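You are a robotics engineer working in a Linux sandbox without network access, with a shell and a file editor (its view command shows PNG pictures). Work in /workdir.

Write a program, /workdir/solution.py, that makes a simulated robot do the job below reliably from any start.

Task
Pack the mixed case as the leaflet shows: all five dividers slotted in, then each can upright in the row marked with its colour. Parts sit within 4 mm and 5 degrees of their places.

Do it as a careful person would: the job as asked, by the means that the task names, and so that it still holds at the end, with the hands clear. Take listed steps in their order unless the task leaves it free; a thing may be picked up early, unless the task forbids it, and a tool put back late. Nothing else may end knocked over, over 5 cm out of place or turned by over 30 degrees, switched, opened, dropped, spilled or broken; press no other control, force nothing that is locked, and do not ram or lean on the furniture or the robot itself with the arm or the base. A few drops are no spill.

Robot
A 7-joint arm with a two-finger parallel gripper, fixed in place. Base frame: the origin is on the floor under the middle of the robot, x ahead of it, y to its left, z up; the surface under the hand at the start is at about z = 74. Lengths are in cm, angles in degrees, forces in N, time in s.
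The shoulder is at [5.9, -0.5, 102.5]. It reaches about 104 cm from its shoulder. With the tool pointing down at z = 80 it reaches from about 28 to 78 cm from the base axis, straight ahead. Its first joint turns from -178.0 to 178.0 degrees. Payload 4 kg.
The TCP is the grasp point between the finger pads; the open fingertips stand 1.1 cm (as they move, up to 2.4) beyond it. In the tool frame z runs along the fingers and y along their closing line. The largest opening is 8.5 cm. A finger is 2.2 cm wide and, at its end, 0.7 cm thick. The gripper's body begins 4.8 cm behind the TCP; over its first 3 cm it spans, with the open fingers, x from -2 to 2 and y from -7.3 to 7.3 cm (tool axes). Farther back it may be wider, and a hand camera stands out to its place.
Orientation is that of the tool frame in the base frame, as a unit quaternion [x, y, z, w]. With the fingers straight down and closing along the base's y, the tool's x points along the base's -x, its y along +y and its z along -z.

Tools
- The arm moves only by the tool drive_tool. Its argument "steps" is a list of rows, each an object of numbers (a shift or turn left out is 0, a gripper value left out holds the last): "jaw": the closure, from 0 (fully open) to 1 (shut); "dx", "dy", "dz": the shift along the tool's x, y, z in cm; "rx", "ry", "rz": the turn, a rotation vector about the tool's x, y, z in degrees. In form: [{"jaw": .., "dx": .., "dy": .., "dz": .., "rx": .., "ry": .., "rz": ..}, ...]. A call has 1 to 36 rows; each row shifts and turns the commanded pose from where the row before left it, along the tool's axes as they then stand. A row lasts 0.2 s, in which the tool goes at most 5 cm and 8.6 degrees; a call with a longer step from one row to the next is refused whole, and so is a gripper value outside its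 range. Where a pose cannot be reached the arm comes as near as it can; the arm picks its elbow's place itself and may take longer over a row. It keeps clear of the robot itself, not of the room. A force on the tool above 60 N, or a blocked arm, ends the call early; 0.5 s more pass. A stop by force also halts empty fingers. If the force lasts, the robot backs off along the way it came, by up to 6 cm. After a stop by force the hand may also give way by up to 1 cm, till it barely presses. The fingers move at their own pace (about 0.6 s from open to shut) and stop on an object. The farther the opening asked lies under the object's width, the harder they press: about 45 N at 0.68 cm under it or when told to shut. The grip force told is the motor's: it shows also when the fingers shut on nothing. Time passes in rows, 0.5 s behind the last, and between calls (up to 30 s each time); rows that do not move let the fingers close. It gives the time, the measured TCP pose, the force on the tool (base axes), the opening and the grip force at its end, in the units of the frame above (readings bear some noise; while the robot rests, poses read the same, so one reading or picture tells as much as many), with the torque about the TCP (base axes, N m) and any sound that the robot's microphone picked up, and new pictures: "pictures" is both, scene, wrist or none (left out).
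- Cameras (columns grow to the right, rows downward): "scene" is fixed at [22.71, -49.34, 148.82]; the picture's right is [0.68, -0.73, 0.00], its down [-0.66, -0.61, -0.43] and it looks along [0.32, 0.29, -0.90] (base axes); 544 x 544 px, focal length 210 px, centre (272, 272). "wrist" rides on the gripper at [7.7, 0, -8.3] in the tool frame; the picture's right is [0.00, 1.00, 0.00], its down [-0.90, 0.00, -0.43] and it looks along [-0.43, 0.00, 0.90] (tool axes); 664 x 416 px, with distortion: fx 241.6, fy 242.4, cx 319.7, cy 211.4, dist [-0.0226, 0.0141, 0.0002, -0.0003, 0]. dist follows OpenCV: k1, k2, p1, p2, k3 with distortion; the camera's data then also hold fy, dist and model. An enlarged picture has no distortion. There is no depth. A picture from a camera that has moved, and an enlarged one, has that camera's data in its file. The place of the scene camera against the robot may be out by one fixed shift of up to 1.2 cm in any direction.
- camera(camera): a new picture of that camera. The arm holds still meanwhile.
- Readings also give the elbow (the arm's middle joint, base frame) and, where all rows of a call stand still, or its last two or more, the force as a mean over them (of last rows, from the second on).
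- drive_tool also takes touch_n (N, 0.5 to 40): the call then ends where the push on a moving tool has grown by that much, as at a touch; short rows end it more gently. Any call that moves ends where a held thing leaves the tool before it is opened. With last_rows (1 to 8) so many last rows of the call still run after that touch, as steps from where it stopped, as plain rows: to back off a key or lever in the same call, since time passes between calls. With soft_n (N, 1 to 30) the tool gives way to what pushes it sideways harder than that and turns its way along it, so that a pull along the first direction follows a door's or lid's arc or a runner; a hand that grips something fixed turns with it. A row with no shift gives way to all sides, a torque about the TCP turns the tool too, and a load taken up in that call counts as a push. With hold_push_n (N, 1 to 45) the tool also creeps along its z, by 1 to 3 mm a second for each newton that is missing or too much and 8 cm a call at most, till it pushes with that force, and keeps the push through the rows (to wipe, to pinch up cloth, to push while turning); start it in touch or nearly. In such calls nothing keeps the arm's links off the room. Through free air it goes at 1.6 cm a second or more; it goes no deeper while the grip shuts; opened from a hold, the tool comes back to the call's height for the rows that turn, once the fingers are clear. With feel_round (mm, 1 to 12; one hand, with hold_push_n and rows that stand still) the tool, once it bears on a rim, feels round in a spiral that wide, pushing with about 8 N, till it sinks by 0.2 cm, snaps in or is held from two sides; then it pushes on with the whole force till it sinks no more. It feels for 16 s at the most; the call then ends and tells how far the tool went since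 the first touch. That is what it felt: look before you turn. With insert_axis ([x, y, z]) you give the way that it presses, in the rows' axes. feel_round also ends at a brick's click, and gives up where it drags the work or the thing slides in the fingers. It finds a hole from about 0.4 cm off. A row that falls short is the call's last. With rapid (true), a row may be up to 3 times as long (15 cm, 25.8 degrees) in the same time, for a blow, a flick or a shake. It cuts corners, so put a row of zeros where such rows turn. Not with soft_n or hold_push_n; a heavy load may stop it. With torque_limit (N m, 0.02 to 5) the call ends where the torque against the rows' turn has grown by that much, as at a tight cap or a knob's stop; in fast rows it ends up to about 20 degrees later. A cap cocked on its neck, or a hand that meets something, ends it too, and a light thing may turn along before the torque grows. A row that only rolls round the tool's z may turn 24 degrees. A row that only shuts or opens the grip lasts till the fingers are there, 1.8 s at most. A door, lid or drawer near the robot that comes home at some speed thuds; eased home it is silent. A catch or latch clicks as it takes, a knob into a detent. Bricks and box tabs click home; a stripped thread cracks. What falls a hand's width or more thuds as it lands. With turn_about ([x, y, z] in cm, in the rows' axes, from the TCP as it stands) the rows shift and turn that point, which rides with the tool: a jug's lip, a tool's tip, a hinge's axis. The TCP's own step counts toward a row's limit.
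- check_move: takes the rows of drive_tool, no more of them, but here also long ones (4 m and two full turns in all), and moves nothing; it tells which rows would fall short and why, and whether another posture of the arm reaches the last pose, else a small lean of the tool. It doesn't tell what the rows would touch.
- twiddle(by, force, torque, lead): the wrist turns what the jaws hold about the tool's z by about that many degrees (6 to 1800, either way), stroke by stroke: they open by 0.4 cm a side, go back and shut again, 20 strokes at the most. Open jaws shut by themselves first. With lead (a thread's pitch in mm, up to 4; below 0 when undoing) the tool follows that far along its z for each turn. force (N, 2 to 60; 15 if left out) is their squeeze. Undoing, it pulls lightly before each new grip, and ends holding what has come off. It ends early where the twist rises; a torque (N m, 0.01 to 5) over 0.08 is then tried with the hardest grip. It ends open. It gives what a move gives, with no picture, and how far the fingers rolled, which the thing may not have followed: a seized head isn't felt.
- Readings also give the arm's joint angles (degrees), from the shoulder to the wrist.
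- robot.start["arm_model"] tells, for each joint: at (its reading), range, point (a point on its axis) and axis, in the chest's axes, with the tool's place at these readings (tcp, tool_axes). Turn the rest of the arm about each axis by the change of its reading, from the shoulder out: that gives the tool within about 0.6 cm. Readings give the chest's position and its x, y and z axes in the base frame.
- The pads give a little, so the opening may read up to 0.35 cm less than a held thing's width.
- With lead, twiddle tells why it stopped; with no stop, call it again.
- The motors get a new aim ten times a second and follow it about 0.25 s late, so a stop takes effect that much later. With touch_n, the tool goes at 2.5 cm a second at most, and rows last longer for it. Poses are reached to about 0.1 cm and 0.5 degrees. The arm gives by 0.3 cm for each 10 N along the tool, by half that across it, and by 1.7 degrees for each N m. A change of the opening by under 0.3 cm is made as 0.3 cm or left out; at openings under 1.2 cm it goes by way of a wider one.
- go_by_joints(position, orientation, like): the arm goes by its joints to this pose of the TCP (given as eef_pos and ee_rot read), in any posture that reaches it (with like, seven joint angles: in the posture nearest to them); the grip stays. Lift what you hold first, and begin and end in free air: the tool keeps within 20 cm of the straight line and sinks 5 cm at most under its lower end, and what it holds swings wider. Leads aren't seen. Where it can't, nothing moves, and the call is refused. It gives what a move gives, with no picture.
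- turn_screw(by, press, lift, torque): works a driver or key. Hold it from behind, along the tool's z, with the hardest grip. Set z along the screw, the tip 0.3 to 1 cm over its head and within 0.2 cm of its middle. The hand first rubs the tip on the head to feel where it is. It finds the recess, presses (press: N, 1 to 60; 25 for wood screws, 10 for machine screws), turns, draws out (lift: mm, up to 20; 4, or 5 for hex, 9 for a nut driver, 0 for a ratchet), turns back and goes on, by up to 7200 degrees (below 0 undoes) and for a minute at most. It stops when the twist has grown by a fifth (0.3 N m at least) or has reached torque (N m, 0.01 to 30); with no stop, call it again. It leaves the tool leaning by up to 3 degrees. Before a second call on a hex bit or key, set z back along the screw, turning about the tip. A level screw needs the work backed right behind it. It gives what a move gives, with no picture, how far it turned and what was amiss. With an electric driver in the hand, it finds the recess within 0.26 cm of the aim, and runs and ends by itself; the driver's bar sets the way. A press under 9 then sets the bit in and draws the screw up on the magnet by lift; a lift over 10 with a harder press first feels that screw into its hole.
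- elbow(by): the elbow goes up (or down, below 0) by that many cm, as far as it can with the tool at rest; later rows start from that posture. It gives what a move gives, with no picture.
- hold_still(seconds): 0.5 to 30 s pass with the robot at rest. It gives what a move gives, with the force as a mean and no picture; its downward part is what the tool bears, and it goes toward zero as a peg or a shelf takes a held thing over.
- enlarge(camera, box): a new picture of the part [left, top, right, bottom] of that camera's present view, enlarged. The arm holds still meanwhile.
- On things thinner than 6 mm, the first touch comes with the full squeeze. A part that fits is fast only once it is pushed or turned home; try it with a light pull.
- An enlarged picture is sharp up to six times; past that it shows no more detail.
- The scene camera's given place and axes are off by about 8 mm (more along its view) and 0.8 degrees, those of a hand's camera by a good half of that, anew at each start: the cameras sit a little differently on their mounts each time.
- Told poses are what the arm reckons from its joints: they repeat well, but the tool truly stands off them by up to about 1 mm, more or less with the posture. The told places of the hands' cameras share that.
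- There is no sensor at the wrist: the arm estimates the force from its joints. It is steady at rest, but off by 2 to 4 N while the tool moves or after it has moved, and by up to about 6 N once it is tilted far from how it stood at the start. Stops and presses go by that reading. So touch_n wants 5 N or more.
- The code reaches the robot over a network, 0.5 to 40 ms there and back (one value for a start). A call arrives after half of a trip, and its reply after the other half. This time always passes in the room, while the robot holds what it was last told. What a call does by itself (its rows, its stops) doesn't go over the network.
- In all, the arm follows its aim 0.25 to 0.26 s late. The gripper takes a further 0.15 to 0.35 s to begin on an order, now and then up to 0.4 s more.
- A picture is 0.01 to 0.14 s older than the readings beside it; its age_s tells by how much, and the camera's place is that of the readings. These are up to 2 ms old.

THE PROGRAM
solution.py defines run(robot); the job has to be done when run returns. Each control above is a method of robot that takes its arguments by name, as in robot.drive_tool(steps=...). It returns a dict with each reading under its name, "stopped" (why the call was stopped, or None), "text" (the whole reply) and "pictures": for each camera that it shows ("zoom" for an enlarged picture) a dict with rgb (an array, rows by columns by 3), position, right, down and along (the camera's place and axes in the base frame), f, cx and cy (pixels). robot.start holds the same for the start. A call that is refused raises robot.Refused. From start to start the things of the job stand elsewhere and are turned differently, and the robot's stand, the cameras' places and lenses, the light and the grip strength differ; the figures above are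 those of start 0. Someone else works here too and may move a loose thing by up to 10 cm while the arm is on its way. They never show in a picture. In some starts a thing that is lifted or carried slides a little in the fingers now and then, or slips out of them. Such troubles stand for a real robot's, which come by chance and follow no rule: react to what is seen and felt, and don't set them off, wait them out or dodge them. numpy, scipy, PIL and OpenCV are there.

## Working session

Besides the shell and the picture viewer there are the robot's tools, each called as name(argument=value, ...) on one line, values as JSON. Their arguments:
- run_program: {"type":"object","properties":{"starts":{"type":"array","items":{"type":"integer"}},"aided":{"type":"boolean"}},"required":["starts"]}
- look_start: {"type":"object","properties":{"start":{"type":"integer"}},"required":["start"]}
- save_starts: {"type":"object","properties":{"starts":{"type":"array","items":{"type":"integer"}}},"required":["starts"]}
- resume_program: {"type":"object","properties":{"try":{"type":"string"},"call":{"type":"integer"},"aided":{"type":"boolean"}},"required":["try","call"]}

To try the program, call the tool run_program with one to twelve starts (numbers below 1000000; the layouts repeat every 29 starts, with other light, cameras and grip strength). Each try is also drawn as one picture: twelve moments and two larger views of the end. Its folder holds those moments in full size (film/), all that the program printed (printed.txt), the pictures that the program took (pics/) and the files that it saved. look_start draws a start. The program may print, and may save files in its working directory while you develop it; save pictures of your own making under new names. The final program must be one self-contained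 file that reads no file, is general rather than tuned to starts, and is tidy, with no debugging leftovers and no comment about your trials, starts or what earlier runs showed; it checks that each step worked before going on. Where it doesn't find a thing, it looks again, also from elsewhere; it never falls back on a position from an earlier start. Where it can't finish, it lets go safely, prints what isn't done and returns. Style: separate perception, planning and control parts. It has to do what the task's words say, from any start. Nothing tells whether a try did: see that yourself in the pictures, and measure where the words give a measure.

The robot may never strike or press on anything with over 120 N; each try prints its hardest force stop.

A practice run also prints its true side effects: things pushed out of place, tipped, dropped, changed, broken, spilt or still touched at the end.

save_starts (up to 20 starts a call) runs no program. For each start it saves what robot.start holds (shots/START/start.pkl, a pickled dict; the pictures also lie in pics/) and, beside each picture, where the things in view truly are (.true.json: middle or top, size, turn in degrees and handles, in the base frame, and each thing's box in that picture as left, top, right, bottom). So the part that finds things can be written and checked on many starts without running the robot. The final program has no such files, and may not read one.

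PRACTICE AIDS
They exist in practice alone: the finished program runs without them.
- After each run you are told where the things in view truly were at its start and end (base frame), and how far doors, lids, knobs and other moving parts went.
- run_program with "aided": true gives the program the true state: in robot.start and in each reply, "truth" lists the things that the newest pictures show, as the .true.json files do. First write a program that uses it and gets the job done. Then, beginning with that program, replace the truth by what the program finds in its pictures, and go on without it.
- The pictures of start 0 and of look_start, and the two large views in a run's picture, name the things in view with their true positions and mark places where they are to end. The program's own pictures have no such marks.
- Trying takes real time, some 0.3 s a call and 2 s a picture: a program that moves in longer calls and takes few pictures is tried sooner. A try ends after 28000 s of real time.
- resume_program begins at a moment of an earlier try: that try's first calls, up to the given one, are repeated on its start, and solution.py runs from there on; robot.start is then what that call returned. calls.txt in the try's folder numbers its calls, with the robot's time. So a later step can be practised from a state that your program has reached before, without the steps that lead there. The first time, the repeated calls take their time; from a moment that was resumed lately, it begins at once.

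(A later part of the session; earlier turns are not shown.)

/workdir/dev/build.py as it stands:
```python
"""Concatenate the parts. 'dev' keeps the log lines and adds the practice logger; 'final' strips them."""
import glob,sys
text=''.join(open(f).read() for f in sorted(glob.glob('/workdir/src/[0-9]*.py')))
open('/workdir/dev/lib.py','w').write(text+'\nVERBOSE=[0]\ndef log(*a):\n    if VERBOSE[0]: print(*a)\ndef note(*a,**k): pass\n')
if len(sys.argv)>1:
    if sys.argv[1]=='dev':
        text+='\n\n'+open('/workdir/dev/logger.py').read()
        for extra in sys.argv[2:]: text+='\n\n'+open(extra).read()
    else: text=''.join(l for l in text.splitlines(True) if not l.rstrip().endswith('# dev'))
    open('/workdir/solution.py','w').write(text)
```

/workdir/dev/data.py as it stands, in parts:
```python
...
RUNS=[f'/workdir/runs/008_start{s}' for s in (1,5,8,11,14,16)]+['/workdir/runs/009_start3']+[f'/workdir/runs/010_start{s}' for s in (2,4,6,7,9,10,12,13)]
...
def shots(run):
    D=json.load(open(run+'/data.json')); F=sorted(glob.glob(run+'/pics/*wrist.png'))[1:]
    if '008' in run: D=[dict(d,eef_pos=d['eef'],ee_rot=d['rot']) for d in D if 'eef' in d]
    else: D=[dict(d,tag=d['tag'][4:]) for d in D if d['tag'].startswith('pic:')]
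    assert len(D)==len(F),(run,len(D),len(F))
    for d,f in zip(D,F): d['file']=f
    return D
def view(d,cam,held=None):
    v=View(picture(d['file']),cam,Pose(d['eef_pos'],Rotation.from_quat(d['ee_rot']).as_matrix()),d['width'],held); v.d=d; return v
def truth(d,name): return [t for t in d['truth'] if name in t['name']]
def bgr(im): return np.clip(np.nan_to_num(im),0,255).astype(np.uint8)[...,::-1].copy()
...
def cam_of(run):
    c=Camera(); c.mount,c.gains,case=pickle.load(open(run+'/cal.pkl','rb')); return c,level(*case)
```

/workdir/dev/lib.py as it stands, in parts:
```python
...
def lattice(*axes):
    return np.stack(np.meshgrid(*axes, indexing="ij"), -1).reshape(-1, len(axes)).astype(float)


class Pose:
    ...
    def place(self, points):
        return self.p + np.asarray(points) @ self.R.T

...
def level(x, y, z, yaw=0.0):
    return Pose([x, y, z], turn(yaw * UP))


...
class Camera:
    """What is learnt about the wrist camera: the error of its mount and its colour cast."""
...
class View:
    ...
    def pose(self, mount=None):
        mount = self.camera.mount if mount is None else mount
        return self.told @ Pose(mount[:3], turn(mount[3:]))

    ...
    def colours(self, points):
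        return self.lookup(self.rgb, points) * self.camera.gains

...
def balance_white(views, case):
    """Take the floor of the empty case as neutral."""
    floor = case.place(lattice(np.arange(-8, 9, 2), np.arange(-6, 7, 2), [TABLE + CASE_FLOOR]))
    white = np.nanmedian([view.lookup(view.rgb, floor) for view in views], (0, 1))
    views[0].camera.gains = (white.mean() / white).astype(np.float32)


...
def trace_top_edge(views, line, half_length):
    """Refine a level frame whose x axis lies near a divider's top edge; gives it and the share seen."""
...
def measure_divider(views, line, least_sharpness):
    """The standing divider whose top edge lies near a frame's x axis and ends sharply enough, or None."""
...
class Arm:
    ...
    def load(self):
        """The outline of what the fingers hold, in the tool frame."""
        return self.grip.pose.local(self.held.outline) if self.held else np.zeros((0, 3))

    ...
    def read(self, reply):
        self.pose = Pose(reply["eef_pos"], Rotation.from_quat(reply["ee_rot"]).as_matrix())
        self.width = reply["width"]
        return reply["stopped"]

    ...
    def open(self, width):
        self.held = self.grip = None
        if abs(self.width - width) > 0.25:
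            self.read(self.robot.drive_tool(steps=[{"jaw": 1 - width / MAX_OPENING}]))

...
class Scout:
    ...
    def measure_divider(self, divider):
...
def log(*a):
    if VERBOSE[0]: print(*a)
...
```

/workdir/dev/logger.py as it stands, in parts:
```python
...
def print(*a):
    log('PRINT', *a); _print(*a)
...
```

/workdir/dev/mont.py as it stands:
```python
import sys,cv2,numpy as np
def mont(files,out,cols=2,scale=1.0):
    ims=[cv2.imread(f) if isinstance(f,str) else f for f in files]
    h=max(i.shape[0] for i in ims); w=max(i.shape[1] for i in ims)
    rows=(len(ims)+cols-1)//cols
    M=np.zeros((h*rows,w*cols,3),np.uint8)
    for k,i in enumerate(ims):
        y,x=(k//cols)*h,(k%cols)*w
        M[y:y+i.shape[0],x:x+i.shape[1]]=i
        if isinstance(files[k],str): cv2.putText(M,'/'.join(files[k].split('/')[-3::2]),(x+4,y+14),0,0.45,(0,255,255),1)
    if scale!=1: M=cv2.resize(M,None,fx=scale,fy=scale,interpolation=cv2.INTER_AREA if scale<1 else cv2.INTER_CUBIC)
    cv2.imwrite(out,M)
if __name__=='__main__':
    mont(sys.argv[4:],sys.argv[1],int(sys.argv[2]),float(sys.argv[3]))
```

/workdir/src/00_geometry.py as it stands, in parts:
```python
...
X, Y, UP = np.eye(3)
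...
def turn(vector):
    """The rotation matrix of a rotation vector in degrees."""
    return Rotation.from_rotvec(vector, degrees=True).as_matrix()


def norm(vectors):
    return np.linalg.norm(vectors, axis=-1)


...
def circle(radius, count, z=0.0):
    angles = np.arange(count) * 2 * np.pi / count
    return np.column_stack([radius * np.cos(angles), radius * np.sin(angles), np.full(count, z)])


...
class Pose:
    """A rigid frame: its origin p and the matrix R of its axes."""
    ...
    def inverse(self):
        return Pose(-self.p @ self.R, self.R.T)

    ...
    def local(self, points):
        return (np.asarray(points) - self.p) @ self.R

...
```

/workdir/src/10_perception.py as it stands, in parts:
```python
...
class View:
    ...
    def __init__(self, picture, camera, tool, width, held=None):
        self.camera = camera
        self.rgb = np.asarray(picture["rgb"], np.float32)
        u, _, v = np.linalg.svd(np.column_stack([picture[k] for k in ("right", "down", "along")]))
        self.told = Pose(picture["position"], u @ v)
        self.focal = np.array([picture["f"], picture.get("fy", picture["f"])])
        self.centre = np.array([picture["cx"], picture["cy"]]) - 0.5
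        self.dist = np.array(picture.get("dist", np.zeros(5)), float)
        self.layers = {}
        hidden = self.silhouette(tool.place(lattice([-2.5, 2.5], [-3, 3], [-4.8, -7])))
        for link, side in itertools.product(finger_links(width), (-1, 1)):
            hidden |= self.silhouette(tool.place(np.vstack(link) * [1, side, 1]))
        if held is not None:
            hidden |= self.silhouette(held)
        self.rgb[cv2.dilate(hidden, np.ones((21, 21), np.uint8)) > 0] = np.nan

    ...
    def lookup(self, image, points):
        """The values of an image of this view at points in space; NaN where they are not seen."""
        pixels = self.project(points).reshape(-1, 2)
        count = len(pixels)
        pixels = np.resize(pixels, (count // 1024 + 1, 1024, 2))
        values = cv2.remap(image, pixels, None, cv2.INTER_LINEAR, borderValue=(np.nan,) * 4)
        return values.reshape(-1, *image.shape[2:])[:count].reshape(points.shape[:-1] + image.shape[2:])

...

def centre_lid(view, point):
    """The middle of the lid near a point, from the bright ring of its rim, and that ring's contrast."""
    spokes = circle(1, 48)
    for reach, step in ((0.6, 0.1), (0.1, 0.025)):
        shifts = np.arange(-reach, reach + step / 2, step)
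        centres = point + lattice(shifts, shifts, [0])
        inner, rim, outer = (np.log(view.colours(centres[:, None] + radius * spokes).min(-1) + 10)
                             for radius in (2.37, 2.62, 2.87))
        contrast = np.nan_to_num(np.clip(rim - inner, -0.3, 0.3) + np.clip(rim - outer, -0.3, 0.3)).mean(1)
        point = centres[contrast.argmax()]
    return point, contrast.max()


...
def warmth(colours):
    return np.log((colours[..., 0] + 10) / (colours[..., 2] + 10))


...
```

```bash
cd /workdir; grep -v '   at ' runs/011_start0/log.txt | cut -c1-330 | head -120; grep -v '   at ' runs/011_start2/log.txt | cut -c1-330 | head -30; wc -l solution.py
```

```text
 16   case [46.24 -8.89] 95.21 rim [ 85. 373.] 458 lids 0 0
 16   case [45.73  6.05] 108.37 rim [ 12. 324.] 463 lids 0 0
 16   case [ 46.1  -16.85] 93.05 rim [ 24. 283.] 440 lids 0 0
 16   case [45.58 -1.23] 94.18 rim [ 12. 293.] 472 lids 0 0
 16   case [ 46.94 -19.19] 94.64 rim [ 23. 230.] 408 lids 0 0
 26   case [ 45.85 -11.1 ] 92.13 rim [255. 916.] 1181 lids 0 0
 26   seated? [0.02 0.68] 0.0
 26   seated? [ 0.03 -0.82] 0.02
 26   seated? [-0.15  0.02] 0.01
 26   seated? [ 0.07 -1.1 ] 0.01
 26   seated? [0.65 0.32] 0.0
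 26 survey [ 45.85 -11.1 ] 92.13 [ 0.2   0.11  0.54 -0.52 -0.13  0.16] [ 81.91 -17.02  86.86] [('red can', array([ 38.75, -49.35])), ('orange can', array([55.07, 43.95])), ('blue can', array([53.82, 23.18])), ('black can', array([ 60.37, -56.9 ])), ('red can', array([ 72.27, -50.45])), ('black can', array([ 36.12, -63.82])), ('b
 26 FILL long divider [ 0.  -3.6]
 28  pick long divider [42.71  8.65 78.3 ] grip [0.   0.   2.94] 0.0 tool (array([ 0., -0.,  0.]), -1.8653012535157067) -> [ 49.45 -10.96  77.9 ] (array([ 0., -0.,  0.]), -87.87279756752841)
 33    grip 0.27
 36   case [ 45.83 -11.1 ] 92.02 rim [ 0. 85.] 85 lids 0 0
 38  SEAT -0.02
 43   case [ 45.9  -11.11] 92.05 rim [31. 77.] 108 lids 0 0
 43   seated? [0.03 0.13] 0.8
 43 FILL long divider [0.  3.6]
 45  pick long divider [42.76 12.03 78.3 ] grip [0.   0.   2.94] 0.0 tool (array([ 0., -0.,  0.]), -1.8669831734875686) -> [ 42.3  -11.24  77.9 ] (array([ 0., -0.,  0.]), -87.94961578844678)
 49    grip 0.27
 52   case [ 45.82 -11.11] 92.17 rim [ 0. 85.] 85 lids 0 0
 54  SEAT -0.02
 59   case [ 45.97 -11.09] 92.0 rim [31. 76.] 107 lids 0 0
 59   seated? [-0.06 -0.02] 0.93
 59 FILL short divider [0. 0.]
 61  pick short divider [ 46.11 -31.7   78.3 ] grip [0.   0.   2.94] 0.0 tool (array([ 0., -0.,  0.]), 4.400716229171309) -> [ 45.97 -11.09  77.9 ] (array([ 0., -0.,  0.]), 1.9958103000114509)
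 65    grip 0.27
 68   case [ 45.97 -11.1 ] 91.96 rim [40. 53.] 93 lids 0 0
 70  SEAT 0.01
 75   case [ 45.93 -11.12] 92.01 rim [31. 77.] 108 lids 0 0
 75   seated? [0.08 0.07] 1.0
 75 FILL short divider [-7.2  0. ]
 77  pick short divider [ 46.32 -35.24  78.3 ] grip [0.   0.   2.94] 0.0 tool (array([ 0., -0.,  0.]), 3.920862637666758) -> [ 46.18 -18.32  77.9 ] (array([ 0., -0.,  0.]), 2.014366001610899)
 81    grip 0.27
 84   case [ 45.93 -11.14] 92.0 rim [24. 54.] 78 lids 0 0
 86  SEAT 0.02
 91   case [ 45.94 -11.17] 91.99 rim [31. 78.] 109 lids 0 0
 91   seated? [0.03 0.04] 1.0
 91 FILL short divider [7.2 0. ]
 93  pick short divider [ 46.52 -38.7   78.3 ] grip [-0.63  0.    2.85] 0.6 tool (array([  0.96, -14.97,   0.  ]), 3.6672171641964155) -> [45.69 -3.98 77.9 ] (array([  0.52, -14.99,   0.  ]), 1.990192643832727)
 97    grip 0.27
100   case [ 45.93 -11.17] 91.97 rim [30. 61.] 91 lids 0 0
102  SEAT 0.05
107   case [ 46.02 -11.16] 91.87 rim [32. 77.] 109 lids 0 0
107   seated? [0.06 0.06] 1.0
109 labels ['black', 'red', 'blue', 'orange'] 1
109 FILL orange can [10.8 -7.2]
109  pick orange can [55.07 43.95 89.7 ] grip [-0.  -0.  -3.1] 0.0 tool (array([ 0., -0.,  0.]), -90.00000000000003) -> [52.86 -0.13 90.1 ] (array([ 0., -0.,  0.]), -133.13431894670245)
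115    grip 6.57
118   case [ 45.92 -11.25] 91.81 rim [10. 45.] 55 lids 0 0
120  SEAT 0.05
125   case [ 46.12 -11.14] 91.68 rim [21. 86.] 123 lids 0 0
125   lid [0.12 0.05 0.  ] 0.57
125 FILL orange can [10.8  0. ]
125  pick orange can [66.27 19.23 89.7 ] grip [-0.  -0.  -3.1] 0.0 tool (array([ 0., -0.,  0.]), -45.000000000000014) -> [45.8  -0.35 90.1 ] (array([ 0., -0.,  0.]), -43.3170016160444)
131    grip 6.61
134   case [ 46.05 -11.15] 91.66 rim [ 7. 56.] 63 lids 0 0
136  SEAT 0.01
141   case [ 46.12 -11.14] 91.65 rim [19. 87.] 106 lids 1 1
141   lid [ 0.02 -0.08  0.  ] 0.35
141 FILL orange can [10.8  7.2]
141  pick orange can [42.12 32.45 89.7 ] grip [-0.  -0.  -3.1] 0.0 tool (array([ 0., -0.,  0.]), -45.000000000000014) -> [38.61 -0.55 90.1 ] (array([ 0., -0.,  0.]), -43.34673289407589)
147    grip 6.57
150   case [ 46.09 -11.24] 91.68 rim [ 1. 37.] 38 lids 0 0
152  SEAT 9.69
153 PRINT Looking again: the orange can does not go in.
160 SOUND ['heard: thud']
160 PRINT Looking again: the orange can slipped out of the fingers.
177   case [ 46.11 -11.18] 91.64 rim [ 77. 368.] 452 lids 2 2
187   case [ 46.11 -11.18] 91.68 rim [169. 858.] 1078 lids 9 9
187 survey [ 46.11 -11.18] 91.68 [ 0.2   0.11  0.54 -0.52 -0.13  0.16] [ 81.91 -17.02  86.86] [('red can', array([ 38.75, -49.35])), ('black can', array([ 46.15, -58.85])), ('black can', array([ 36.12, -63.82])), ('blue can', array([53.85, 23.18])), ('blue can', array([32.77, 20.7 ])), ('black can', array([ 60.37, -56.9 ])), ('r
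187 FILL orange can [10.8  7.2]
187 PRINT Looking again: no orange can can be taken.
203   case [ 46.12 -11.16] 91.64 rim [ 73. 343.] 450 lids 2 2
213   case [ 46.11 -11.17] 91.67 rim [168. 830.] 1077 lids 9 9
213 survey [ 46.11 -11.17] 91.67 [ 0.2   0.11  0.54 -0.52 -0.13  0.16] [ 81.91 -17.02  86.86] [('red can', array([ 38.77, -49.35])), ('black can', array([ 36.15, -63.8 ])), ('black can', array([ 46.17, -58.85])), ('blue can', array([53.87, 23.23])), ('red can', array([ 72.22, -50.52])), ('blue can', array([64.12,  1.13])), ('blu
213 FILL orange can [10.8  7.2]
213 PRINT Looking again: no orange can can be taken.
229   case [ 46.14 -11.21] 91.65 rim [ 75. 360.] 452 lids 2 2
239   case [ 46.12 -11.21] 91.66 rim [168. 842.] 1079 lids 9 9
239 survey [ 46.12 -11.21] 91.66 [ 0.2   0.11  0.54 -0.52 -0.13  0.16] [ 81.91 -17.02  86.86] [('red can', array([ 38.85, -49.32])), ('black can', array([ 46.22, -58.85])), ('black can', array([ 36.15, -63.85])), ('black can', array([ 60.47, -56.87])), ('red can', array([ 72.25, -50.55])), ('blue can', array([53.85, 23.15])), ('
239 FILL orange can [10.8  7.2]
239 PRINT Looking again: no orange can can be taken.
239 Traceback (most recent call last):
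  File "solution.py", line 1482, in run
    try: _run(_Spy(robot))
         ~~~~^^^^^^^^^^^^^
  File "solution.py", line 1444, in run
    Packer(robot).work()
    ~~~~~~~~~~~~~~~~~~^^
  File "solution.py", line 1345, in work
    self.fill(place)
    ~~~~~~~~~^^^^^^^
  File "solution.py", line 1367, in fill
    move, into_case = self.choose(place, targets)
                      ~~~~~~~~~~~^^^^^^^^^^^^^^^^
  File "solution.py", line 1399, in choose
    raise Trouble(f"no {place.part.name} can be taken")
<run_path>.Trouble: no orange can can be taken

239 END 375.2 cpu 22 pics 76
 16   case [ 47.02 -12.21] 88.7 rim [ 84. 380.] 464 lids 0 0
 16   case [47.05 -7.79] 87.67 rim [  4. 330.] 457 lids 0 0
 16   case [47.14 -5.59] 87.84 rim [  5. 307.] 466 lids 0 0
 16   case [ 46.77 -19.38] 88.06 rim [ 32. 281.] 431 lids 0 0
 16   case [52.06 40.07] -1.13 rim [ 7. 66.] 210 lids 0 0
 26   case [ 47.23 -11.92] 89.12 rim [239. 917.] 1157 lids 0 0
 26   seated? [0.21 0.2 ] 0.0
 26   seated? [-0.26 -0.79] 0.0
 26   seated? [-0.01 -0.17] 0.0
 26   seated? [-0.96 -1.22] 0.0
 26   seated? [0.86 0.71] 0.0
 26 survey [ 47.23 -11.92] 89.12 [-0.43  0.11 -0.14 -0.12 -0.17  0.36] [ 86.38 -13.72  86.86] [('red can', array([ 38.8, -48.9])), ('orange can', array([69.67, 24.2 ])), ('black can', array([ 48.85, -60.85])), ('orange can', array([50.65, 35.65])), ('blue can', array([58.67, 21.38])), ('black can', array([ 58.95, -52.37])), ('or
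 26 FILL long divider [ 0.  -3.6]
 28 PRINT Looking again: the long divider is no longer where it was.
 44   case [ 47.24 -11.87] 89.18 rim [ 81. 365.] 446 lids 0 0
 54   case [ 47.23 -11.9 ] 89.13 rim [238. 905.] 1146 lids 0 0
 54   seated? [0.19 0.19] 0.0
 54   seated? [-0.66 -0.78] 0.0
 54   seated? [-0.47  0.25] 0.0
 54   seated? [-1.04 -0.99] 0.0
 54   seated? [0.97 0.97] 0.0
 54 survey [ 47.23 -11.9 ] 89.13 [-0.43  0.11 -0.14 -0.12 -0.17  0.36] [ 86.38 -13.72  86.86] [('red can', array([ 38.8, -48.9])), ('orange can', array([69.62, 24.18])), ('black can', array([ 48.85, -60.82])), ('orange can', array([37.77, 35.68])), ('orange can', array([50.65, 35.63])), ('blue can', array([58.62, 21.33])), ('red
 54 FILL long divider [ 0.  -3.6]
 56 PRINT Looking again: the long divider is no longer where it was.
 72   case [ 47.23 -11.88] 89.14 rim [ 81. 364.] 446 lids 0 0
 82   case [ 47.23 -11.9 ] 89.13 rim [242. 905.] 1147 lids 0 0
 82   seated? [0.26 0.22] 0.0
 82   seated? [-0.79 -0.69] 0.0
 82   seated? [ 0.44 -0.54] 0.0
 82   seated? [-1.18 -0.92] 0.0
1486 solution.py
```

```bash
cd /workdir; awk '$1>=141 && $1<=162' runs/011_start0/log.txt | cut -c1-200; python3 - <<'EOF'
import json
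D=json.load(open('/workdir/runs/011_start0/data.json'))
for d in D:
    if 'call' in d and 145<=d['n']<=160:
        print(d['n'],d['call'],d['t'],d['eef_pos'],d['force'],d['ft_torque'],d['width'],d.get('pic'),[ (t['centre'],t['tilt']) for t in (d.get('truth') or []) if 'pale' in t['name'] and t['centre'][2]>83])
EOF
ls runs/011_start0/pics | sed -n 70,84p
```

```text
141   case [ 46.12 -11.14] 91.65 rim [19. 87.] 106 lids 1 1
141   lid [ 0.02 -0.08  0.  ] 0.35
141 FILL orange can [10.8  7.2]
141  pick orange can [42.12 32.45 89.7 ] grip [-0.  -0.  -3.1] 0.0 tool (array([ 0., -0.,  0.]), -45.000000000000014) -> [38.61 -0.55 90.1 ] (array([ 0., -0.,  0.]), -43.34673289407589)
143    at [42.04 32.47 95.33] err [-0.08  0.02 -0.27] 0.6 w 8.51 
145    at [42.18 32.36 92.64] err [0.01 0.01 0.04] 0.1 w 8.51 
146    at [42.23 32.39 86.66] err [0.06 0.04 0.06] 0.1 w 8.51 
147    grip 6.57
148    at [42.22 32.4  89.24] err [0.04 0.03 0.08] 0.0 w 6.54 
149    at [38.56 -0.59 96.79] err [-0.04 -0.05 -0.17] 0.3 w 6.54 
150   case [ 46.09 -11.24] 91.68 rim [ 1. 37.] 38 lids 0 0
151    at [38.62 -0.49 96.79] err [0.02 0.05 0.  ] 0.1 w 6.54 
152    at [38.66 -0.54 96.75] err [ 0.06  0.   10.69] 0.4 w 6.54 stopped in row 2: the force on the tool changed by as much a
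152  SEAT 9.69
153    at [38.61 -0.52 99.82] err [0.01 0.02 0.07] 0.2 w 6.54 
153 PRINT Looking again: the orange can does not go in.
154    at [ 14.54 -49.25 119.92] err [-0.14 -0.01 -0.08] 0.3 w 6.54 
156    at [ 33.2  -41.93 119.99] err [-0.03  0.   -0.01] 0.3 w 6.54 
158    at [ 47.48 -27.92 119.98] err [ 0.03  0.04 -0.02] 0.2 w 6.54 
160 SOUND ['heard: thud']
160 PRINT Looking again: the orange can slipped out of the fingers.
161    at [ 52.13 -16.55 120.01] err [0. 0. 0.] 0.0 w 0.0 
145 drive_tool 234.9 [42.18, 32.36, 92.64] [-0.9, 2.4, 0.6] [-0.39, -0.26, -0.09] 8.51 None []
146 drive_tool 238.0 [42.23, 32.39, 86.66] [1.0, 1.2, 0.1] [-0.11, 0.27, -0.26] 8.51 None []
147 drive_tool 239.7 [42.18, 32.37, 86.66] [0.4, 1.0, 0.1] [-0.15, 0.24, -0.19] 6.57 None []
148 drive_tool 241.1 [42.22, 32.4, 89.24] [1.5, 1.8, 2.0] [-0.13, 0.3, -0.13] 6.54 None []
149 drive_tool 245.8 [38.56, -0.59, 96.79] [0.6, 0.4, -3.5] [-0.36, -0.01, -0.04] 6.54 None []
150 camera 245.8 [38.56, -0.59, 96.79] [0.6, 0.4, -3.5] [-0.36, -0.01, -0.04] 6.54 36 [([36.9, 1.4, 89.9], 25)]
151 drive_tool 247.3 [38.62, -0.49, 96.79] [0.0, 1.7, -2.6] [-0.4, 0.22, 0.01] 6.54 None []
152 drive_tool 248.3 [38.66, -0.54, 96.75] [0.2, 1.6, -2.6] [-0.32, 0.21, 0.05] 6.54 None []
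153 drive_tool 249.0 [38.61, -0.52, 99.82] [0.4, 0.5, -4.5] [-0.36, 0.06, -0.03] 6.54 None []
154 drive_tool 253.8 [14.54, -49.25, 119.92] [0.4, 0.3, -3.5] [-0.18, -0.09, -0.18] 6.54 None []
155 camera 253.8 [14.54, -49.25, 119.92] [0.4, 0.3, -3.5] [-0.18, -0.09, -0.18] 6.54 37 [([13.6, -49.2, 112.6], 11)]
156 drive_tool 256.3 [33.2, -41.93, 119.99] [0.9, 0.3, -4.3] [-0.06, 0.1, -0.16] 6.54 None []
157 camera 256.3 [33.2, -41.93, 119.99] [0.9, 0.3, -4.3] [-0.06, 0.1, -0.16] 6.54 38 [([32.2, -42.3, 112.7], 12)]
158 drive_tool 257.9 [47.48, -27.92, 119.98] [0.0, 1.1, -5.4] [-0.06, 0.06, -0.28] 6.54 None []
159 camera 257.9 [47.48, -27.92, 119.98] [0.0, 1.1, -5.4] [-0.06, 0.06, -0.28] 6.54 39 [([46.7, -28.6, 112.6], 11)]
160 drive_tool 259.3 [52.13, -16.55, 120.01] [1.3, -1.6, 0.6] [0.12, 0.18, 0.07] 0.0 None []
161_wrist.png
168_wrist.json
168_wrist.png
172_wrist.json
172_wrist.png
179_wrist.json
179_wrist.png
184_wrist.json
184_wrist.png
186_wrist.json
186_wrist.png
188_wrist.json
188_wrist.png
195_wrist.json
195_wrist.png
```

View /workdir/runs/011_start0/film.png

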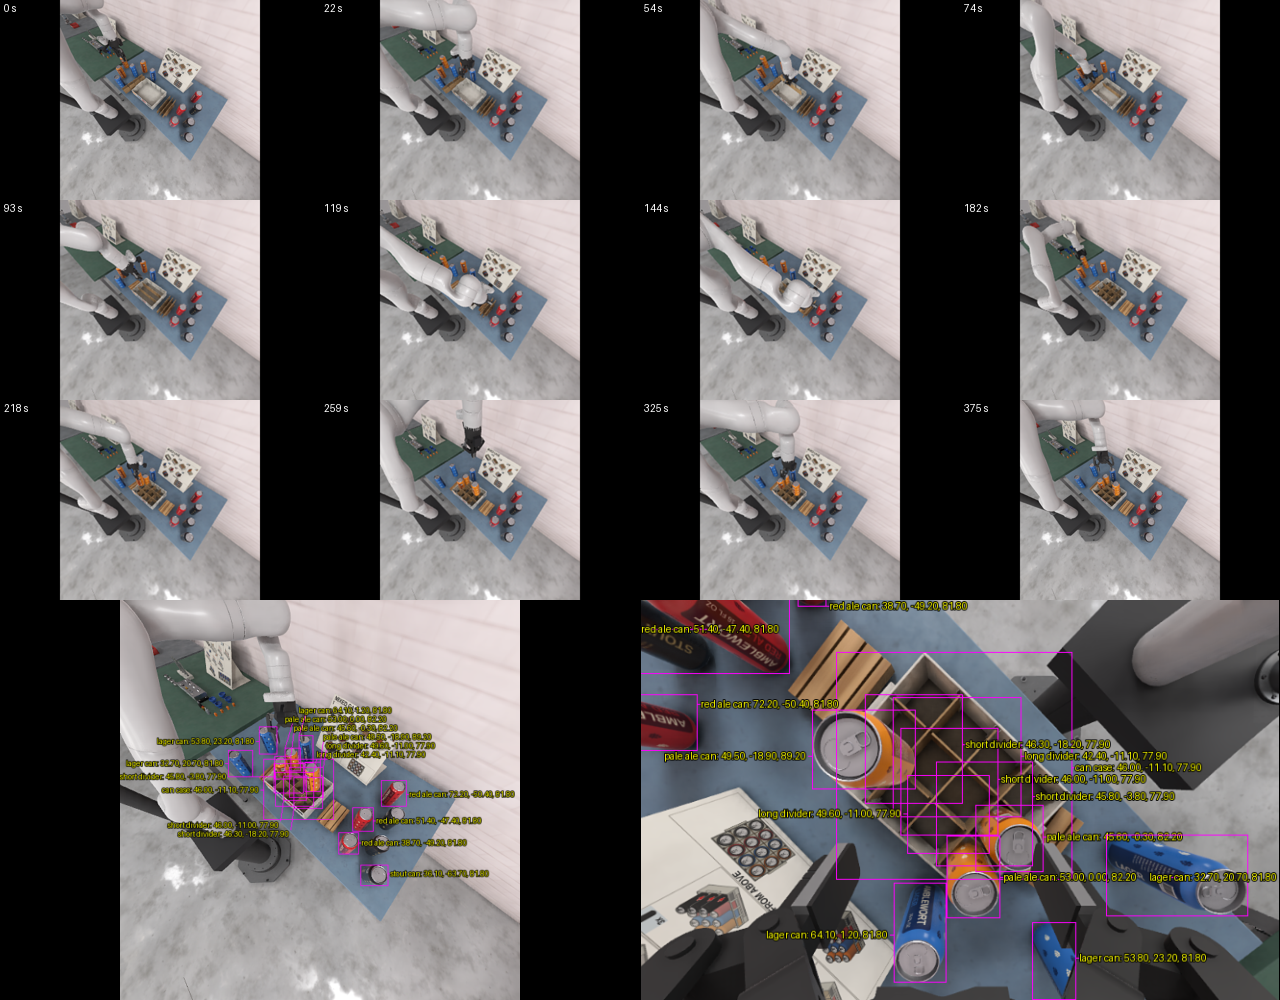

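```bash
cd /workdir; ls runs/011_start0/pics | grep -E '^1[345].*png' | tr '\n' ' '; ls runs/011_start2/pics | grep -E '^0[2].*png'| tr '\n' ' '; rm -f /tmp/m.png; python3 dev/mont.py /tmp/m.png 2 1 runs/011_start0/pics/{136,152}_wrist.png runs/011_start2/pics/0{28,26}_wrist.png
```

```text
131_wrist.png 135_wrist.png 142_wrist.png 150_wrist.png 154_wrist.png 022_wrist.png 024_wrist.png 027_wrist.png 029_wrist.png [ WARN:0@0.008] global loadsave.cpp:275 findDecoder imread_('runs/011_start0/pics/136_wrist.png'): can't open/read file: check file path/integrity
[ WARN:0@0.008] global loadsave.cpp:275 findDecoder imread_('runs/011_start0/pics/152_wrist.png'): can't open/read file: check file path/integrity
[ WARN:0@0.008] global loadsave.cpp:275 findDecoder imread_('runs/011_start2/pics/028_wrist.png'): can't open/read file: check file path/integrity
[ WARN:0@0.008] global loadsave.cpp:275 findDecoder imread_('runs/011_start2/pics/026_wrist.png'): can't open/read file: check file path/integrity
Traceback (most recent call last):
  File "/workdir/dev/mont.py", line 14, in <module>
    mont(sys.argv[4:],sys.argv[1],int(sys.argv[2]),float(sys.argv[3]))
    ~~~~^^^^^^^^^^^^^^^^^^^^^^^^^^^^^^^^^^^^^^^^^^^^^^^^^^^^^^^^^^^^^^
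  File "/workdir/dev/mont.py", line 4, in mont
    h=max(i.shape[0] for i in ims); w=max(i.shape[1] for i in ims)
  File "/workdir/dev/mont.py", line 4, in <genexpr>
    h=max(i.shape[0] for i in ims); w=max(i.shape[1] for i in ims)
          ^^^^^^^
AttributeError: 'NoneType' object has no attribute 'shape'
```

```bash
cd /workdir; ls runs/011_start0/pics/*wrist.png | wc -l; cat >> dev/data.py <<'EOF'
def load(run):
    run=run if run.startswith('/') else '/workdir/runs/'+run
    D=json.load(open(run+'/data.json')); F=sorted(glob.glob(run+'/pics/*wrist.png'),key=lambda f:int(os.path.basename(f).split('_')[0]))
    for d in D:
        if 'pic' in d and d['pic']<len(F): d['file']=F[d['pic']]
    return D
def pic_at(D,n): return [d for d in D if d['n']==n and 'file' in d][0]
def tool_of(d): return Pose(d['eef_pos'],Rotation.from_quat(d['ee_rot']).as_matrix())
def pose_of(j): return Pose(j['p'],j['R'])
EOF
cd dev; rm -f /tmp/m.png; python3 - <<'EOF'
from data import *
A=load('011_start0');B=load('011_start2')
mont([pic_at(A,134)['file'],pic_at(A,150)['file'],pic_at(B,28)['file'],pic_at(A,141)['file']],'/tmp/m.png',2)
print(json.dumps(pic_at(A,150)['truth'][:8]))
EOF
```

```text
76
[{"name": "can case", "centre": [46.0, -11.1, 77.9], "size": [31.2, 22.0, 7.8], "yaw": -88.0, "tilt": 0, "foot_top_z": [74.0, 81.8]}, {"name": "long divider", "centre": [42.4, -11.2, 77.9], "size": [28.3, 0.3, 7.0], "yaw": -88.0, "tilt": 0, "foot_top_z": [74.4, 81.4]}, {"name": "long divider", "centre": [49.6, -11.0, 77.9], "size": [28.3, 0.3, 7.0], "yaw": -88.0, "tilt": 0, "foot_top_z": [74.4, 81.4]}, {"name": "short divider", "centre": [46.0, -11.1, 77.9], "size": [21.1, 0.3, 7.0], "yaw": 2.0, "tilt": 0, "foot_top_z": [74.4, 81.4]}, {"name": "short divider", "centre": [46.3, -18.3, 77.9], "size":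 [21.1, 0.3, 7.0], "yaw": 2.0, "tilt": 0, "foot_top_z": [74.4, 81.4]}, {"name": "short divider", "centre": [45.9, -3.9, 77.9], "size": [21.1, 0.3, 7.0], "yaw": 2.0, "tilt": 0, "foot_top_z": [74.4, 81.4]}, {"name": "pale ale can", "centre": [36.9, 1.4, 89.9], "size": [6.6, 6.6, 15.7], "yaw": -32.0, "tilt": 25, "foot_top_z": [81.1, 98.8]}, {"name": "pale ale can", "centre": [45.6, -0.3, 82.2], "size": [6.6, 6.6, 15.7], "yaw": 134.0, "tilt": 0, "foot_top_z": [74.4, 90.1]}]
```

View /tmp/m.png

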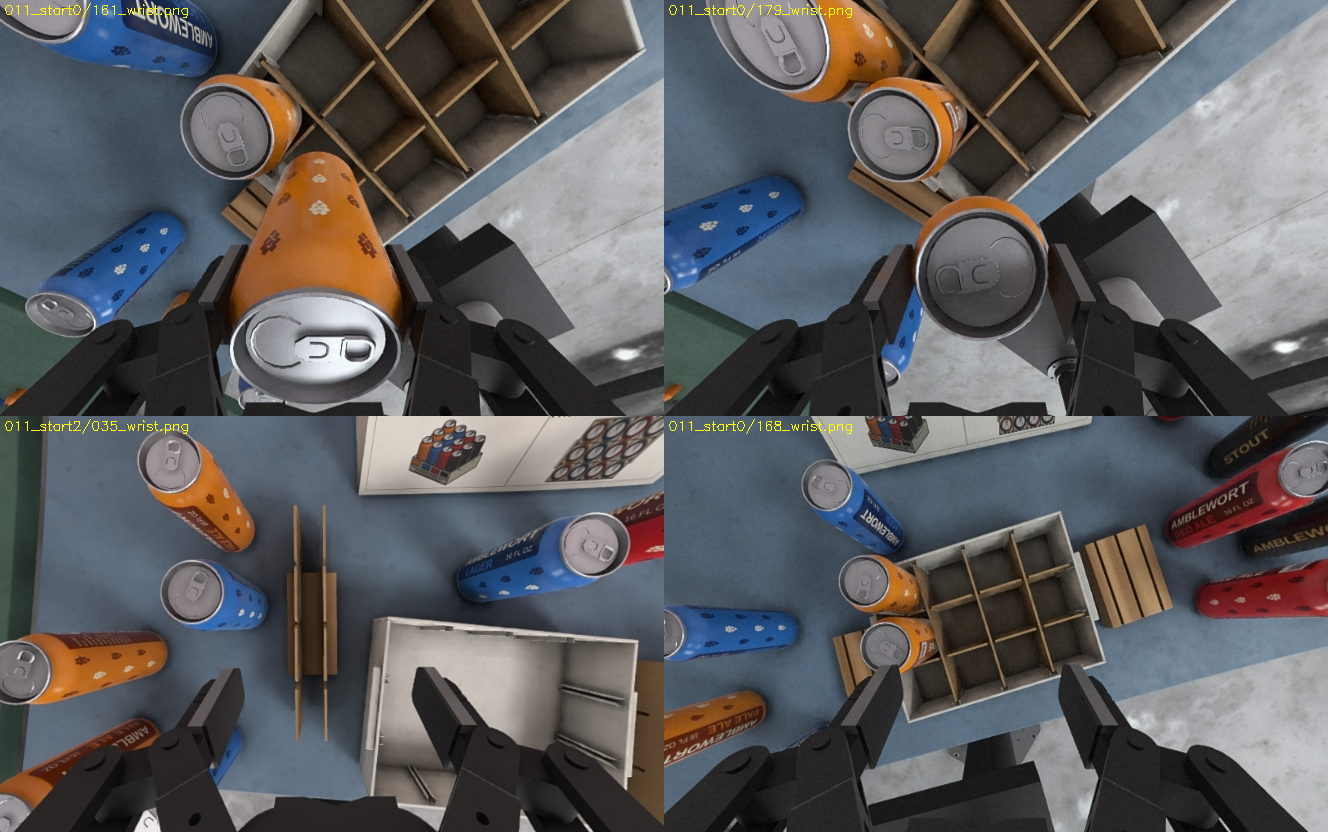

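```bash
cd /workdir/dev; cat > t6.py <<'EOF'
from data import *
import lib
B=load('011_start2'); cam=Camera(); cam.mount=np.array([-0.43,0.11,-0.14,-0.12,-0.17,0.36])
C=[view(d,cam) for d in B if 'file' in d and 17<=d['n']<=26]; case=level(47.23,-11.92,0,89.12); balance_white(C,case); print(cam.gains)
v=view(pic_at(B,28),cam)
for y in (9.7,13.1):
    e=level(57.2,y,81.8,5); print(trace_top_edge([v],e,10)[1]); d=measure_divider([v],e,0); print(d and (d.debug,d.pose.p,d.kind,d.pose.yaw))
print([l for l in open('/workdir/runs/011_start2/log.txt') if 'survey' in l][0][-420:])
e=level(57.3,9.7,81.8,5)
P=e.place(lattice(np.arange(-18,18,.04),np.arange(-2,2,.04),[0])).reshape(-1,100,3)
cv2.imwrite('/tmp/m.png',bgr(v.colours(P)).transpose(1,0,2))
EOF
rm -f /tmp/m.png; python3 t6.py
```

```text
[0.96 1.   1.04]
0.9629629629629629
((np.float64(0.9629629629629629), np.float64(0.0)), array([57.09,  9.8 , 78.3 ]), 'long', 4.98291204764382)
0.9506172839506173
((np.float64(0.9506172839506173), np.float64(0.0)), array([56.84, 13.15, 78.3 ]), 'long', 4.9569966256887374)
blue can', array([38.6 , 23.65])), ('red can', array([ 69.77, -24.17])), ('black can', array([ 38.42, -62.7 ])), ('blue can', array([ 65.27, -12.3 ])), ('red can', array([ 48.92, -47.4 ])), ('short divider', array([ 45.05, -36.43])), ('long divider', array([56.74, 13.17])), ('short divider', array([ 44.85, -39.84])), ('short divider', array([ 45.15, -33.02])), ('long divider', array([56.98,  9.76]))] [0, 0, 0, 0, 0]
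```

```bash
cd /workdir/dev; cat >> t6.py <<'EOF'
st=np.arange(-22,22,1.0); P=e.place(lattice(st,[-.6,0,.6],[0])).reshape(-1,3,3); print(warmth(v.colours(P)).T)
rm=bgr(v.rgb); cv2.imwrite('/tmp/m.png',rm)
EOF
rm -f /tmp/m.png; python3 t6.py | tail -7
```

```text
[[  nan   nan   nan   nan   nan   nan   nan   nan -0.31 -0.29 -0.28 -0.25 -0.25 -0.22 -0.19 -0.16  0.43  0.53  0.52  0.52  0.53  0.53  0.54  0.52  0.52  0.54  0.54  0.54 -0.23 -0.29 -0.29 -0.29
  -0.29 -0.3  -0.32 -0.32 -0.33 -0.32 -0.31 -0.32 -0.32 -0.31 -0.29 -0.3 ]
 [  nan   nan   nan   nan   nan   nan   nan   nan -0.12  0.17  0.19  0.22  0.24  0.26  0.25  0.33  0.4   0.43  0.43  0.43  0.43  0.43  0.47  0.43  0.44  0.43  0.43  0.45  0.26  0.14  0.21  0.21
   0.19  0.18  0.19  0.16 -0.32 -0.32 -0.32 -0.32 -0.32 -0.31 -0.3  -0.31]
 [  nan   nan   nan   nan   nan   nan   nan   nan -0.31 -0.29 -0.27 -0.24 -0.2  -0.16 -0.12 -0.12  0.51  0.61  0.57  0.59  0.55  0.53  0.55  0.55  0.57  0.53  0.57  0.54 -0.05 -0.23 -0.22 -0.22
  -0.23 -0.25 -0.26 -0.3  -0.32 -0.31 -0.31 -0.33 -0.33 -0.33 -0.33 -0.33]]
```

View /tmp/m.png

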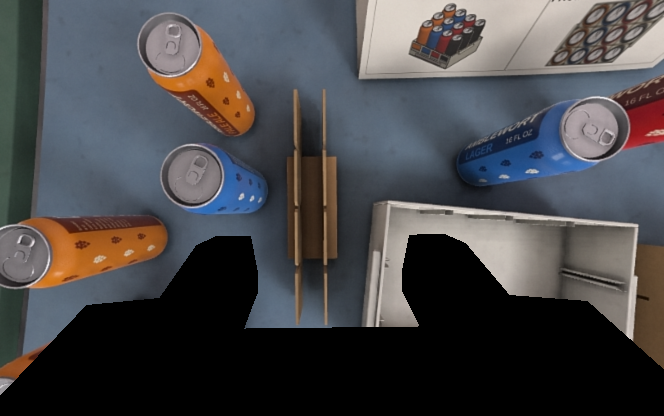

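```bash
cd /workdir/dev; cat > t7.py <<'EOF'
from data import *
for s in range(20):
    st=pickle.load(open(f'/workdir/shots/{s}/start.pkl','rb')); w=st['pictures']['wrist']; T=tool_of(st)
    print(s,T.local(w['position']),np.round(np.degrees(np.arcsin(np.array(w['along'])@T.R)),1)[:2],round(w['f']),round(w['cx']),round(w['cy']),w['rgb'].shape[:2],np.round(w.get('dist',[0])[:2],3))
EOF
python3 t7.py
```

```text
0 [ 7.65 -0.06 -8.37] [-25.5  -0. ] 242 320 211 (416, 664) [-0.02  0.01]
1 [ 7.73  0.08 -8.35] [-25.6   0. ] 242 320 211 (416, 664) [-0.02  0.01]
2 [ 7.74  0.04 -8.36] [-25.4   0. ] 242 320 211 (416, 664) [-0.02  0.01]
3 [ 7.61  0.04 -8.34] [-25.5  -0. ] 242 320 211 (416, 664) [-0.02  0.01]
4 [ 7.66 -0.08 -8.34] [-25.5  -0. ] 242 320 211 (416, 664) [-0.02  0.01]
5 [ 7.69  0.07 -8.34] [-25.4  -0. ] 242 320 211 (416, 664) [-0.02  0.01]
6 [ 7.67 -0.08 -8.32] [-25.4  -0.1] 242 320 211 (416, 664) [-0.02  0.01]
7 [ 7.76 -0.01 -8.36] [-25.4   0. ] 242 320 211 (416, 664) [-0.02  0.01]
8 [ 7.67  0.04 -8.34] [-25.5  -0. ] 242 320 211 (416, 664) [-0.02  0.01]
9 [ 7.75  0.03 -8.36] [-25.6   0. ] 242 320 211 (416, 664) [-0.02  0.01]
10 [ 7.61  0.02 -8.32] [-25.5   0. ] 242 320 211 (416, 664) [-0.02  0.01]
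11 [ 7.66  0.09 -8.35] [-25.6  -0.1] 242 320 211 (416, 664) [-0.02  0.01]
12 [ 7.65  0.05 -8.34] [-25.5  -0. ] 242 320 211 (416, 664) [-0.02  0.01]
13 [ 7.63  0.08 -8.34] [-25.5   0.1] 242 320 211 (416, 664) [-0.02  0.01]
14 [ 7.64  0.05 -8.34] [-25.6  -0.1] 242 320 211 (416, 664) [-0.02  0.01]
15 [ 7.64  0.06 -8.38] [-25.6   0.1] 242 320 211 (416, 664) [-0.02  0.01]
16 [ 7.67  0.07 -8.35] [-25.5   0. ] 242 320 211 (416, 664) [-0.02  0.01]
17 [ 7.63  0.04 -8.33] [-25.4   0.1] 242 320 211 (416, 664) [-0.02  0.01]
18 [ 7.69 -0.09 -8.36] [-25.4   0. ] 242 320 211 (416, 664) [-0.02  0.01]
19 [ 7.61  0.06 -8.34] [-25.4  -0. ] 242 320 211 (416, 664) [-0.02  0.01]
```

```bash
cd /workdir; python3 - <<'EOF'
p='src/10_perception.py'; s=open(p).read()
s=s.replace('''lattice([-2.5, 2.5], [-3, 3], [-4.8, -7])''','''lattice([-2, 2], [-3, 3], [-4.8, -7])''')
s=s.replace("np.ones((21, 21), np.uint8)","np.ones((17, 17), np.uint8)")
s=s.replace('''        self.layers = {}
        hidden =''','''        self.layers, self.unmasked = {}, self.rgb.copy()
        hidden =''')
s=s.replace('''def centre_lid(view, point):
    """The middle of the lid near a point, from the bright ring of its rim, and that ring's contrast."""
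    spokes = circle(1, 48)
    for reach, step in ((0.6, 0.1), (0.1, 0.025)):
        shifts = np.arange(-reach, reach + step / 2, step)
        centres = point + lattice(shifts, shifts, [0])
        inner, rim, outer = (np.log(view.colours(centres[:, None] + radius * spokes).min(-1) + 10)
                             for radius in (2.37, 2.62, 2.87))
        contrast = np.nan_to_num(np.clip(rim - inner, -0.3, 0.3) + np.clip(rim - outer, -0.3, 0.3)).mean(1)
        point = centres[contrast.argmax()]
    return point, contrast.max()
''','''def rim_contrast(view, image, centres, spokes):
    """How much brighter than its surroundings a lid's rim would be round each centre, in the spokes' plane."""
    brightness = np.log(image.min(-1) + 10)
    inner, rim, outer = (view.lookup(brightness, centres[:, None] + radius * spokes) for radius in (2.37, 2.62, 2.87))
    return np.nan_to_num(np.clip(rim - inner, -0.3, 0.3) + np.clip(rim - outer, -0.3, 0.3)).mean(1)


def centre_lid(view, point):
    """The middle of the level lid near a point, from the bright ring of its rim, and that ring's contrast."""
    for reach, step in ((0.6, 0.1), (0.1, 0.025)):
        shifts = np.arange(-reach, reach + step / 2, step)
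        centres = point + lattice(shifts, shifts, [0])
        contrast = rim_contrast(view, view.rgb, centres, circle(1, 48))
        point = centres[contrast.argmax()]
    return point, contrast.max()


def measure_held_can(view, tool, lid):
    """The pose of a held can's lid, which may have slid along the pads and swivelled between them."""
    image = cv2.GaussianBlur(view.unmasked, (0, 0), 1.5)
    lid = tool.inverse() @ lid
    for tilts, xs, zs, ys in ((np.arange(-60, 61, 4), np.arange(-4.5, 4.5, 0.16), np.arange(-1, 5, 0.16), [0]),
                              (np.arange(-4, 4.1, 0.5), *[np.arange(-0.3, 0.31, 0.05)] * 3)):
        centres = lid.p + lattice(xs, ys, zs)
        centres = centres[norm(centres) < norm(lid.p) + 1]
        axes = [turn(tilt * Y) @ lid.R for tilt in tilts]
        contrast = np.array([rim_contrast(view, image, tool.place(centres), circle(1, 36) @ (tool.R @ R).T) for R in axes])
        k, n = np.unravel_index(contrast.argmax(), contrast.shape)
        lid = Pose(centres[n], axes[k])
    return tool @ lid, contrast.max()
''')
open(p,'w').write(s)
EOF
cd dev; cat > t_held.py <<'EOF'
from data import *
for run in RUNS[6:]:
    D=shots(run); cam,case=cam_of(run); out=[]
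    for d in D:
        if d['tag']!='can_hover' or d['width']<5: continue
        tool=tool_of(d); v=view(d,cam)
        t=min(truth(d,' can'),key=lambda t:norm(np.array(t['centre'])-tool.p))
        if norm(np.array(t['centre'])-tool.p)>10: continue
        t0=time.time(); lid,c=measure_held_can(v,tool,Pose(tool.p+3.1*UP)); dt=time.time()-t0
        e=tool.R.T@(lid.place(-7.85*UP)-t['centre']); tilt=np.degrees(np.arcsin(lid.R[:,2]@tool.R[:,0]))
        out.append('[%.1f %.1f %.1f|%.1f/%d s%.1f c%.2f]'%(*e,tilt,t['tilt'],tool.p[2]-4.75-t['centre'][2],c))
    print(run[-8:],'%.1fs'%dt,*out)
A=load('011_start0'); cam=Camera(); cam.mount=np.array([0.2,0.11,0.54,-0.52,-0.13,0.16])
for n in(134,150,155,157,159):
    d=pic_at(A,n); tool=tool_of(d); lid,c=measure_held_can(view(d,cam),tool,tool@Pose(-3.1*UP,turn(180*Y))); print(lid.place(-7.85*UP),np.degrees(np.arccos(lid.R[2,2])),c)
EOF
python3 t_held.py
```

```text
9_start3 1.3s [0.2 0.0 -0.1|-0.5/0 s0.5 c0.33] [-0.0 -0.1 -0.1|1.8/0 s0.4 c0.39] [0.2 -0.1 -0.1|1.3/0 s0.4 c0.39] [0.4 -0.1 -0.1|-1.8/1 s0.4 c0.35] [0.0 -0.1 -0.0|0.6/1 s4.5 c0.49] [0.1 -0.0 -0.1|1.3/0 s0.5 c0.38] [0.0 0.1 -0.0|-0.2/0 s0.4 c0.34] [-0.7 -0.0 0.1|5.3/1 s0.4 c0.43] [0.4 0.0 -0.0|-1.0/0 s0.5 c0.43] [-0.2 -0.1 -0.0|2.4/1 s0.3 c0.45]
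0_start2 1.1s [0.7 0.0 -0.2|-3.4/0 s0.0 c0.30] [-0.2 -0.1 -0.0|2.9/0 s-0.0 c0.37] [-0.2 0.1 -0.2|2.5/0 s0.0 c0.33] [0.2 -0.1 -0.1|-0.0/1 s0.0 c0.35] [0.0 0.0 -0.1|2.4/0 s-0.1 c0.37] [0.7 0.1 -0.2|-3.6/0 s0.1 c0.31] [-1.5 -0.0 1.7|-1.7/0 s-0.1 c0.32] [0.3 0.0 -0.3|0.2/1 s-0.1 c0.38] [-1.5 -0.1 1.7|-1.4/0 s-0.1 c0.32]
0_start4 1.2s [2.0 0.0 -0.1|4.0/0 s-0.1 c0.19] [-5.0 0.1 -1.7|61.6/0 s0.2 c0.23] [-1.3 0.0 1.1|18.6/0 s0.0 c0.23] [-0.4 -0.0 -0.1|3.5/0 s-0.1 c0.29] [-0.5 0.1 -0.1|4.2/0 s-0.0 c0.28] [-0.4 -0.0 -0.2|3.3/0 s-0.0 c0.29] [-0.4 0.0 -0.2|7.6/5 s0.0 c0.33] [-0.0 0.1 -0.1|0.8/0 s0.0 c0.26]
0_start6 1.1s [0.2 0.1 -0.2|0.2/0 s0.1 c0.41] [-0.1 0.1 -0.0|1.8/0 s0.0 c0.47] [0.1 0.1 -0.2|1.5/0 s0.1 c0.44] [-0.0 -0.0 -0.2|2.0/0 s0.1 c0.45] [-0.3 -0.2 -0.0|3.0/0 s0.1 c0.45] [-0.1 -0.0 -0.1|2.2/0 s0.0 c0.46] [0.5 -0.1 -0.3|-2.4/0 s0.0 c0.38] [-0.1 -0.1 -0.0|2.3/1 s0.0 c0.42] [-0.0 -0.0 -0.1|0.2/0 s0.1 c0.29]
0_start7 1.1s [0.1 -0.0 -0.2|-0.2/0 s0.1 c0.32] [-0.0 0.1 -0.1|-0.2/0 s0.2 c0.39] [-1.0 -0.0 -0.4|7.3/0 s-0.1 c0.31] [-0.5 0.0 0.0|2.6/0 s-0.0 c0.33] [-1.8 0.0 -0.6|13.7/0 s-0.0 c0.35] [-1.7 -0.2 1.9|-1.3/1 s-0.1 c0.24] [0.5 0.1 0.2|-3.6/0 s-0.1 c0.34] [-2.1 -0.1 1.9|1.5/0 s0.2 c0.28]
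0_start9 1.1s [5.9 0.1 -1.9|-57.0/0 s-0.1 c0.20] [-0.1 0.1 1.6|-9.3/0 s0.0 c0.21] [-3.3 0.2 0.2|38.5/0 s0.0 c0.22] [7.4 0.0 -3.7|-62.9/0 s0.0 c0.33] [7.4 0.1 -3.5|-60.5/0 s0.0 c0.39] [7.3 0.0 -3.6|-62.4/1 s0.0 c0.33] [-1.2 0.0 1.4|-2.7/1 s-0.0 c0.30] [7.5 0.1 -3.6|-61.3/0 s-0.0 c0.39] [-1.8 0.0 1.5|0.2/0 s-0.0 c0.27]
_start10 1.1s [0.2 -0.1 -0.2|0.3/0 s-0.0 c0.35] [0.5 -0.1 -0.2|-0.6/0 s-0.1 c0.39] [0.0 -0.1 -0.1|1.1/0 s0.0 c0.44] [-0.1 -0.1 -0.1|1.3/1 s0.1 c0.44] [-1.3 -0.0 -0.7|11.6/0 s-0.0 c0.34] [0.4 0.1 -0.2|-0.3/0 s0.0 c0.38] [-0.0 0.0 -0.0|0.9/0 s-0.0 c0.40] [0.9 0.1 -0.5|-2.2/0 s0.0 c0.29] [1.1 -0.0 -0.5|-5.9/0 s0.0 c0.33]
_start12 1.3s [0.3 -0.0 -0.0|-0.7/0 s-0.1 c0.33] [-0.1 0.0 0.0|0.2/0 s0.2 c0.29] [-1.5 0.1 2.0|-0.3/1 s1.1 c0.33] [-0.1 -0.0 -0.1|0.6/0 s0.0 c0.42] [-0.1 -0.0 0.0|0.2/0 s0.0 c0.33] [-2.0 -0.0 1.8|1.6/0 s-0.1 c0.25] [-0.4 -0.0 0.1|1.9/0 s0.0 c0.41] [-0.1 0.0 -0.1|0.8/1 s0.1 c0.34] [0.0 -0.0 -0.2|0.8/0 s0.7 c0.40]
_start13 1.3s [-0.2 -0.1 -0.1|2.2/0 s0.0 c0.41] [-0.4 -0.0 -0.1|2.3/0 s0.1 c0.39] [-0.2 0.1 0.0|2.0/0 s-0.1 c0.38] [0.8 -0.0 -0.2|-3.7/0 s0.0 c0.26] [-0.0 -0.1 -0.1|1.2/1 s-0.0 c0.39] [0.5 0.2 0.2|-2.9/1 s-0.1 c0.31] [1.2 -0.0 -0.4|-5.9/0 s0.1 c0.31] [-0.1 0.0 -0.2|1.5/0 s-0.0 c0.32] [-0.6 0.1 -0.3|5.3/0 s-0.0 c0.32]
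[44.8   0.54 90.36] 3.675731570359528 0.2753023
[34.83  2.84 92.17] 52.479022486799984 0.49974945
[ 10.09 -50.18 114.73] 44.243761698874124 0.48358732
[ 30.25 -44.   113.96] 34.27845290498877 0.46648058
[ 45.57 -30.88 113.68] 32.89126642923107 0.49640316
```

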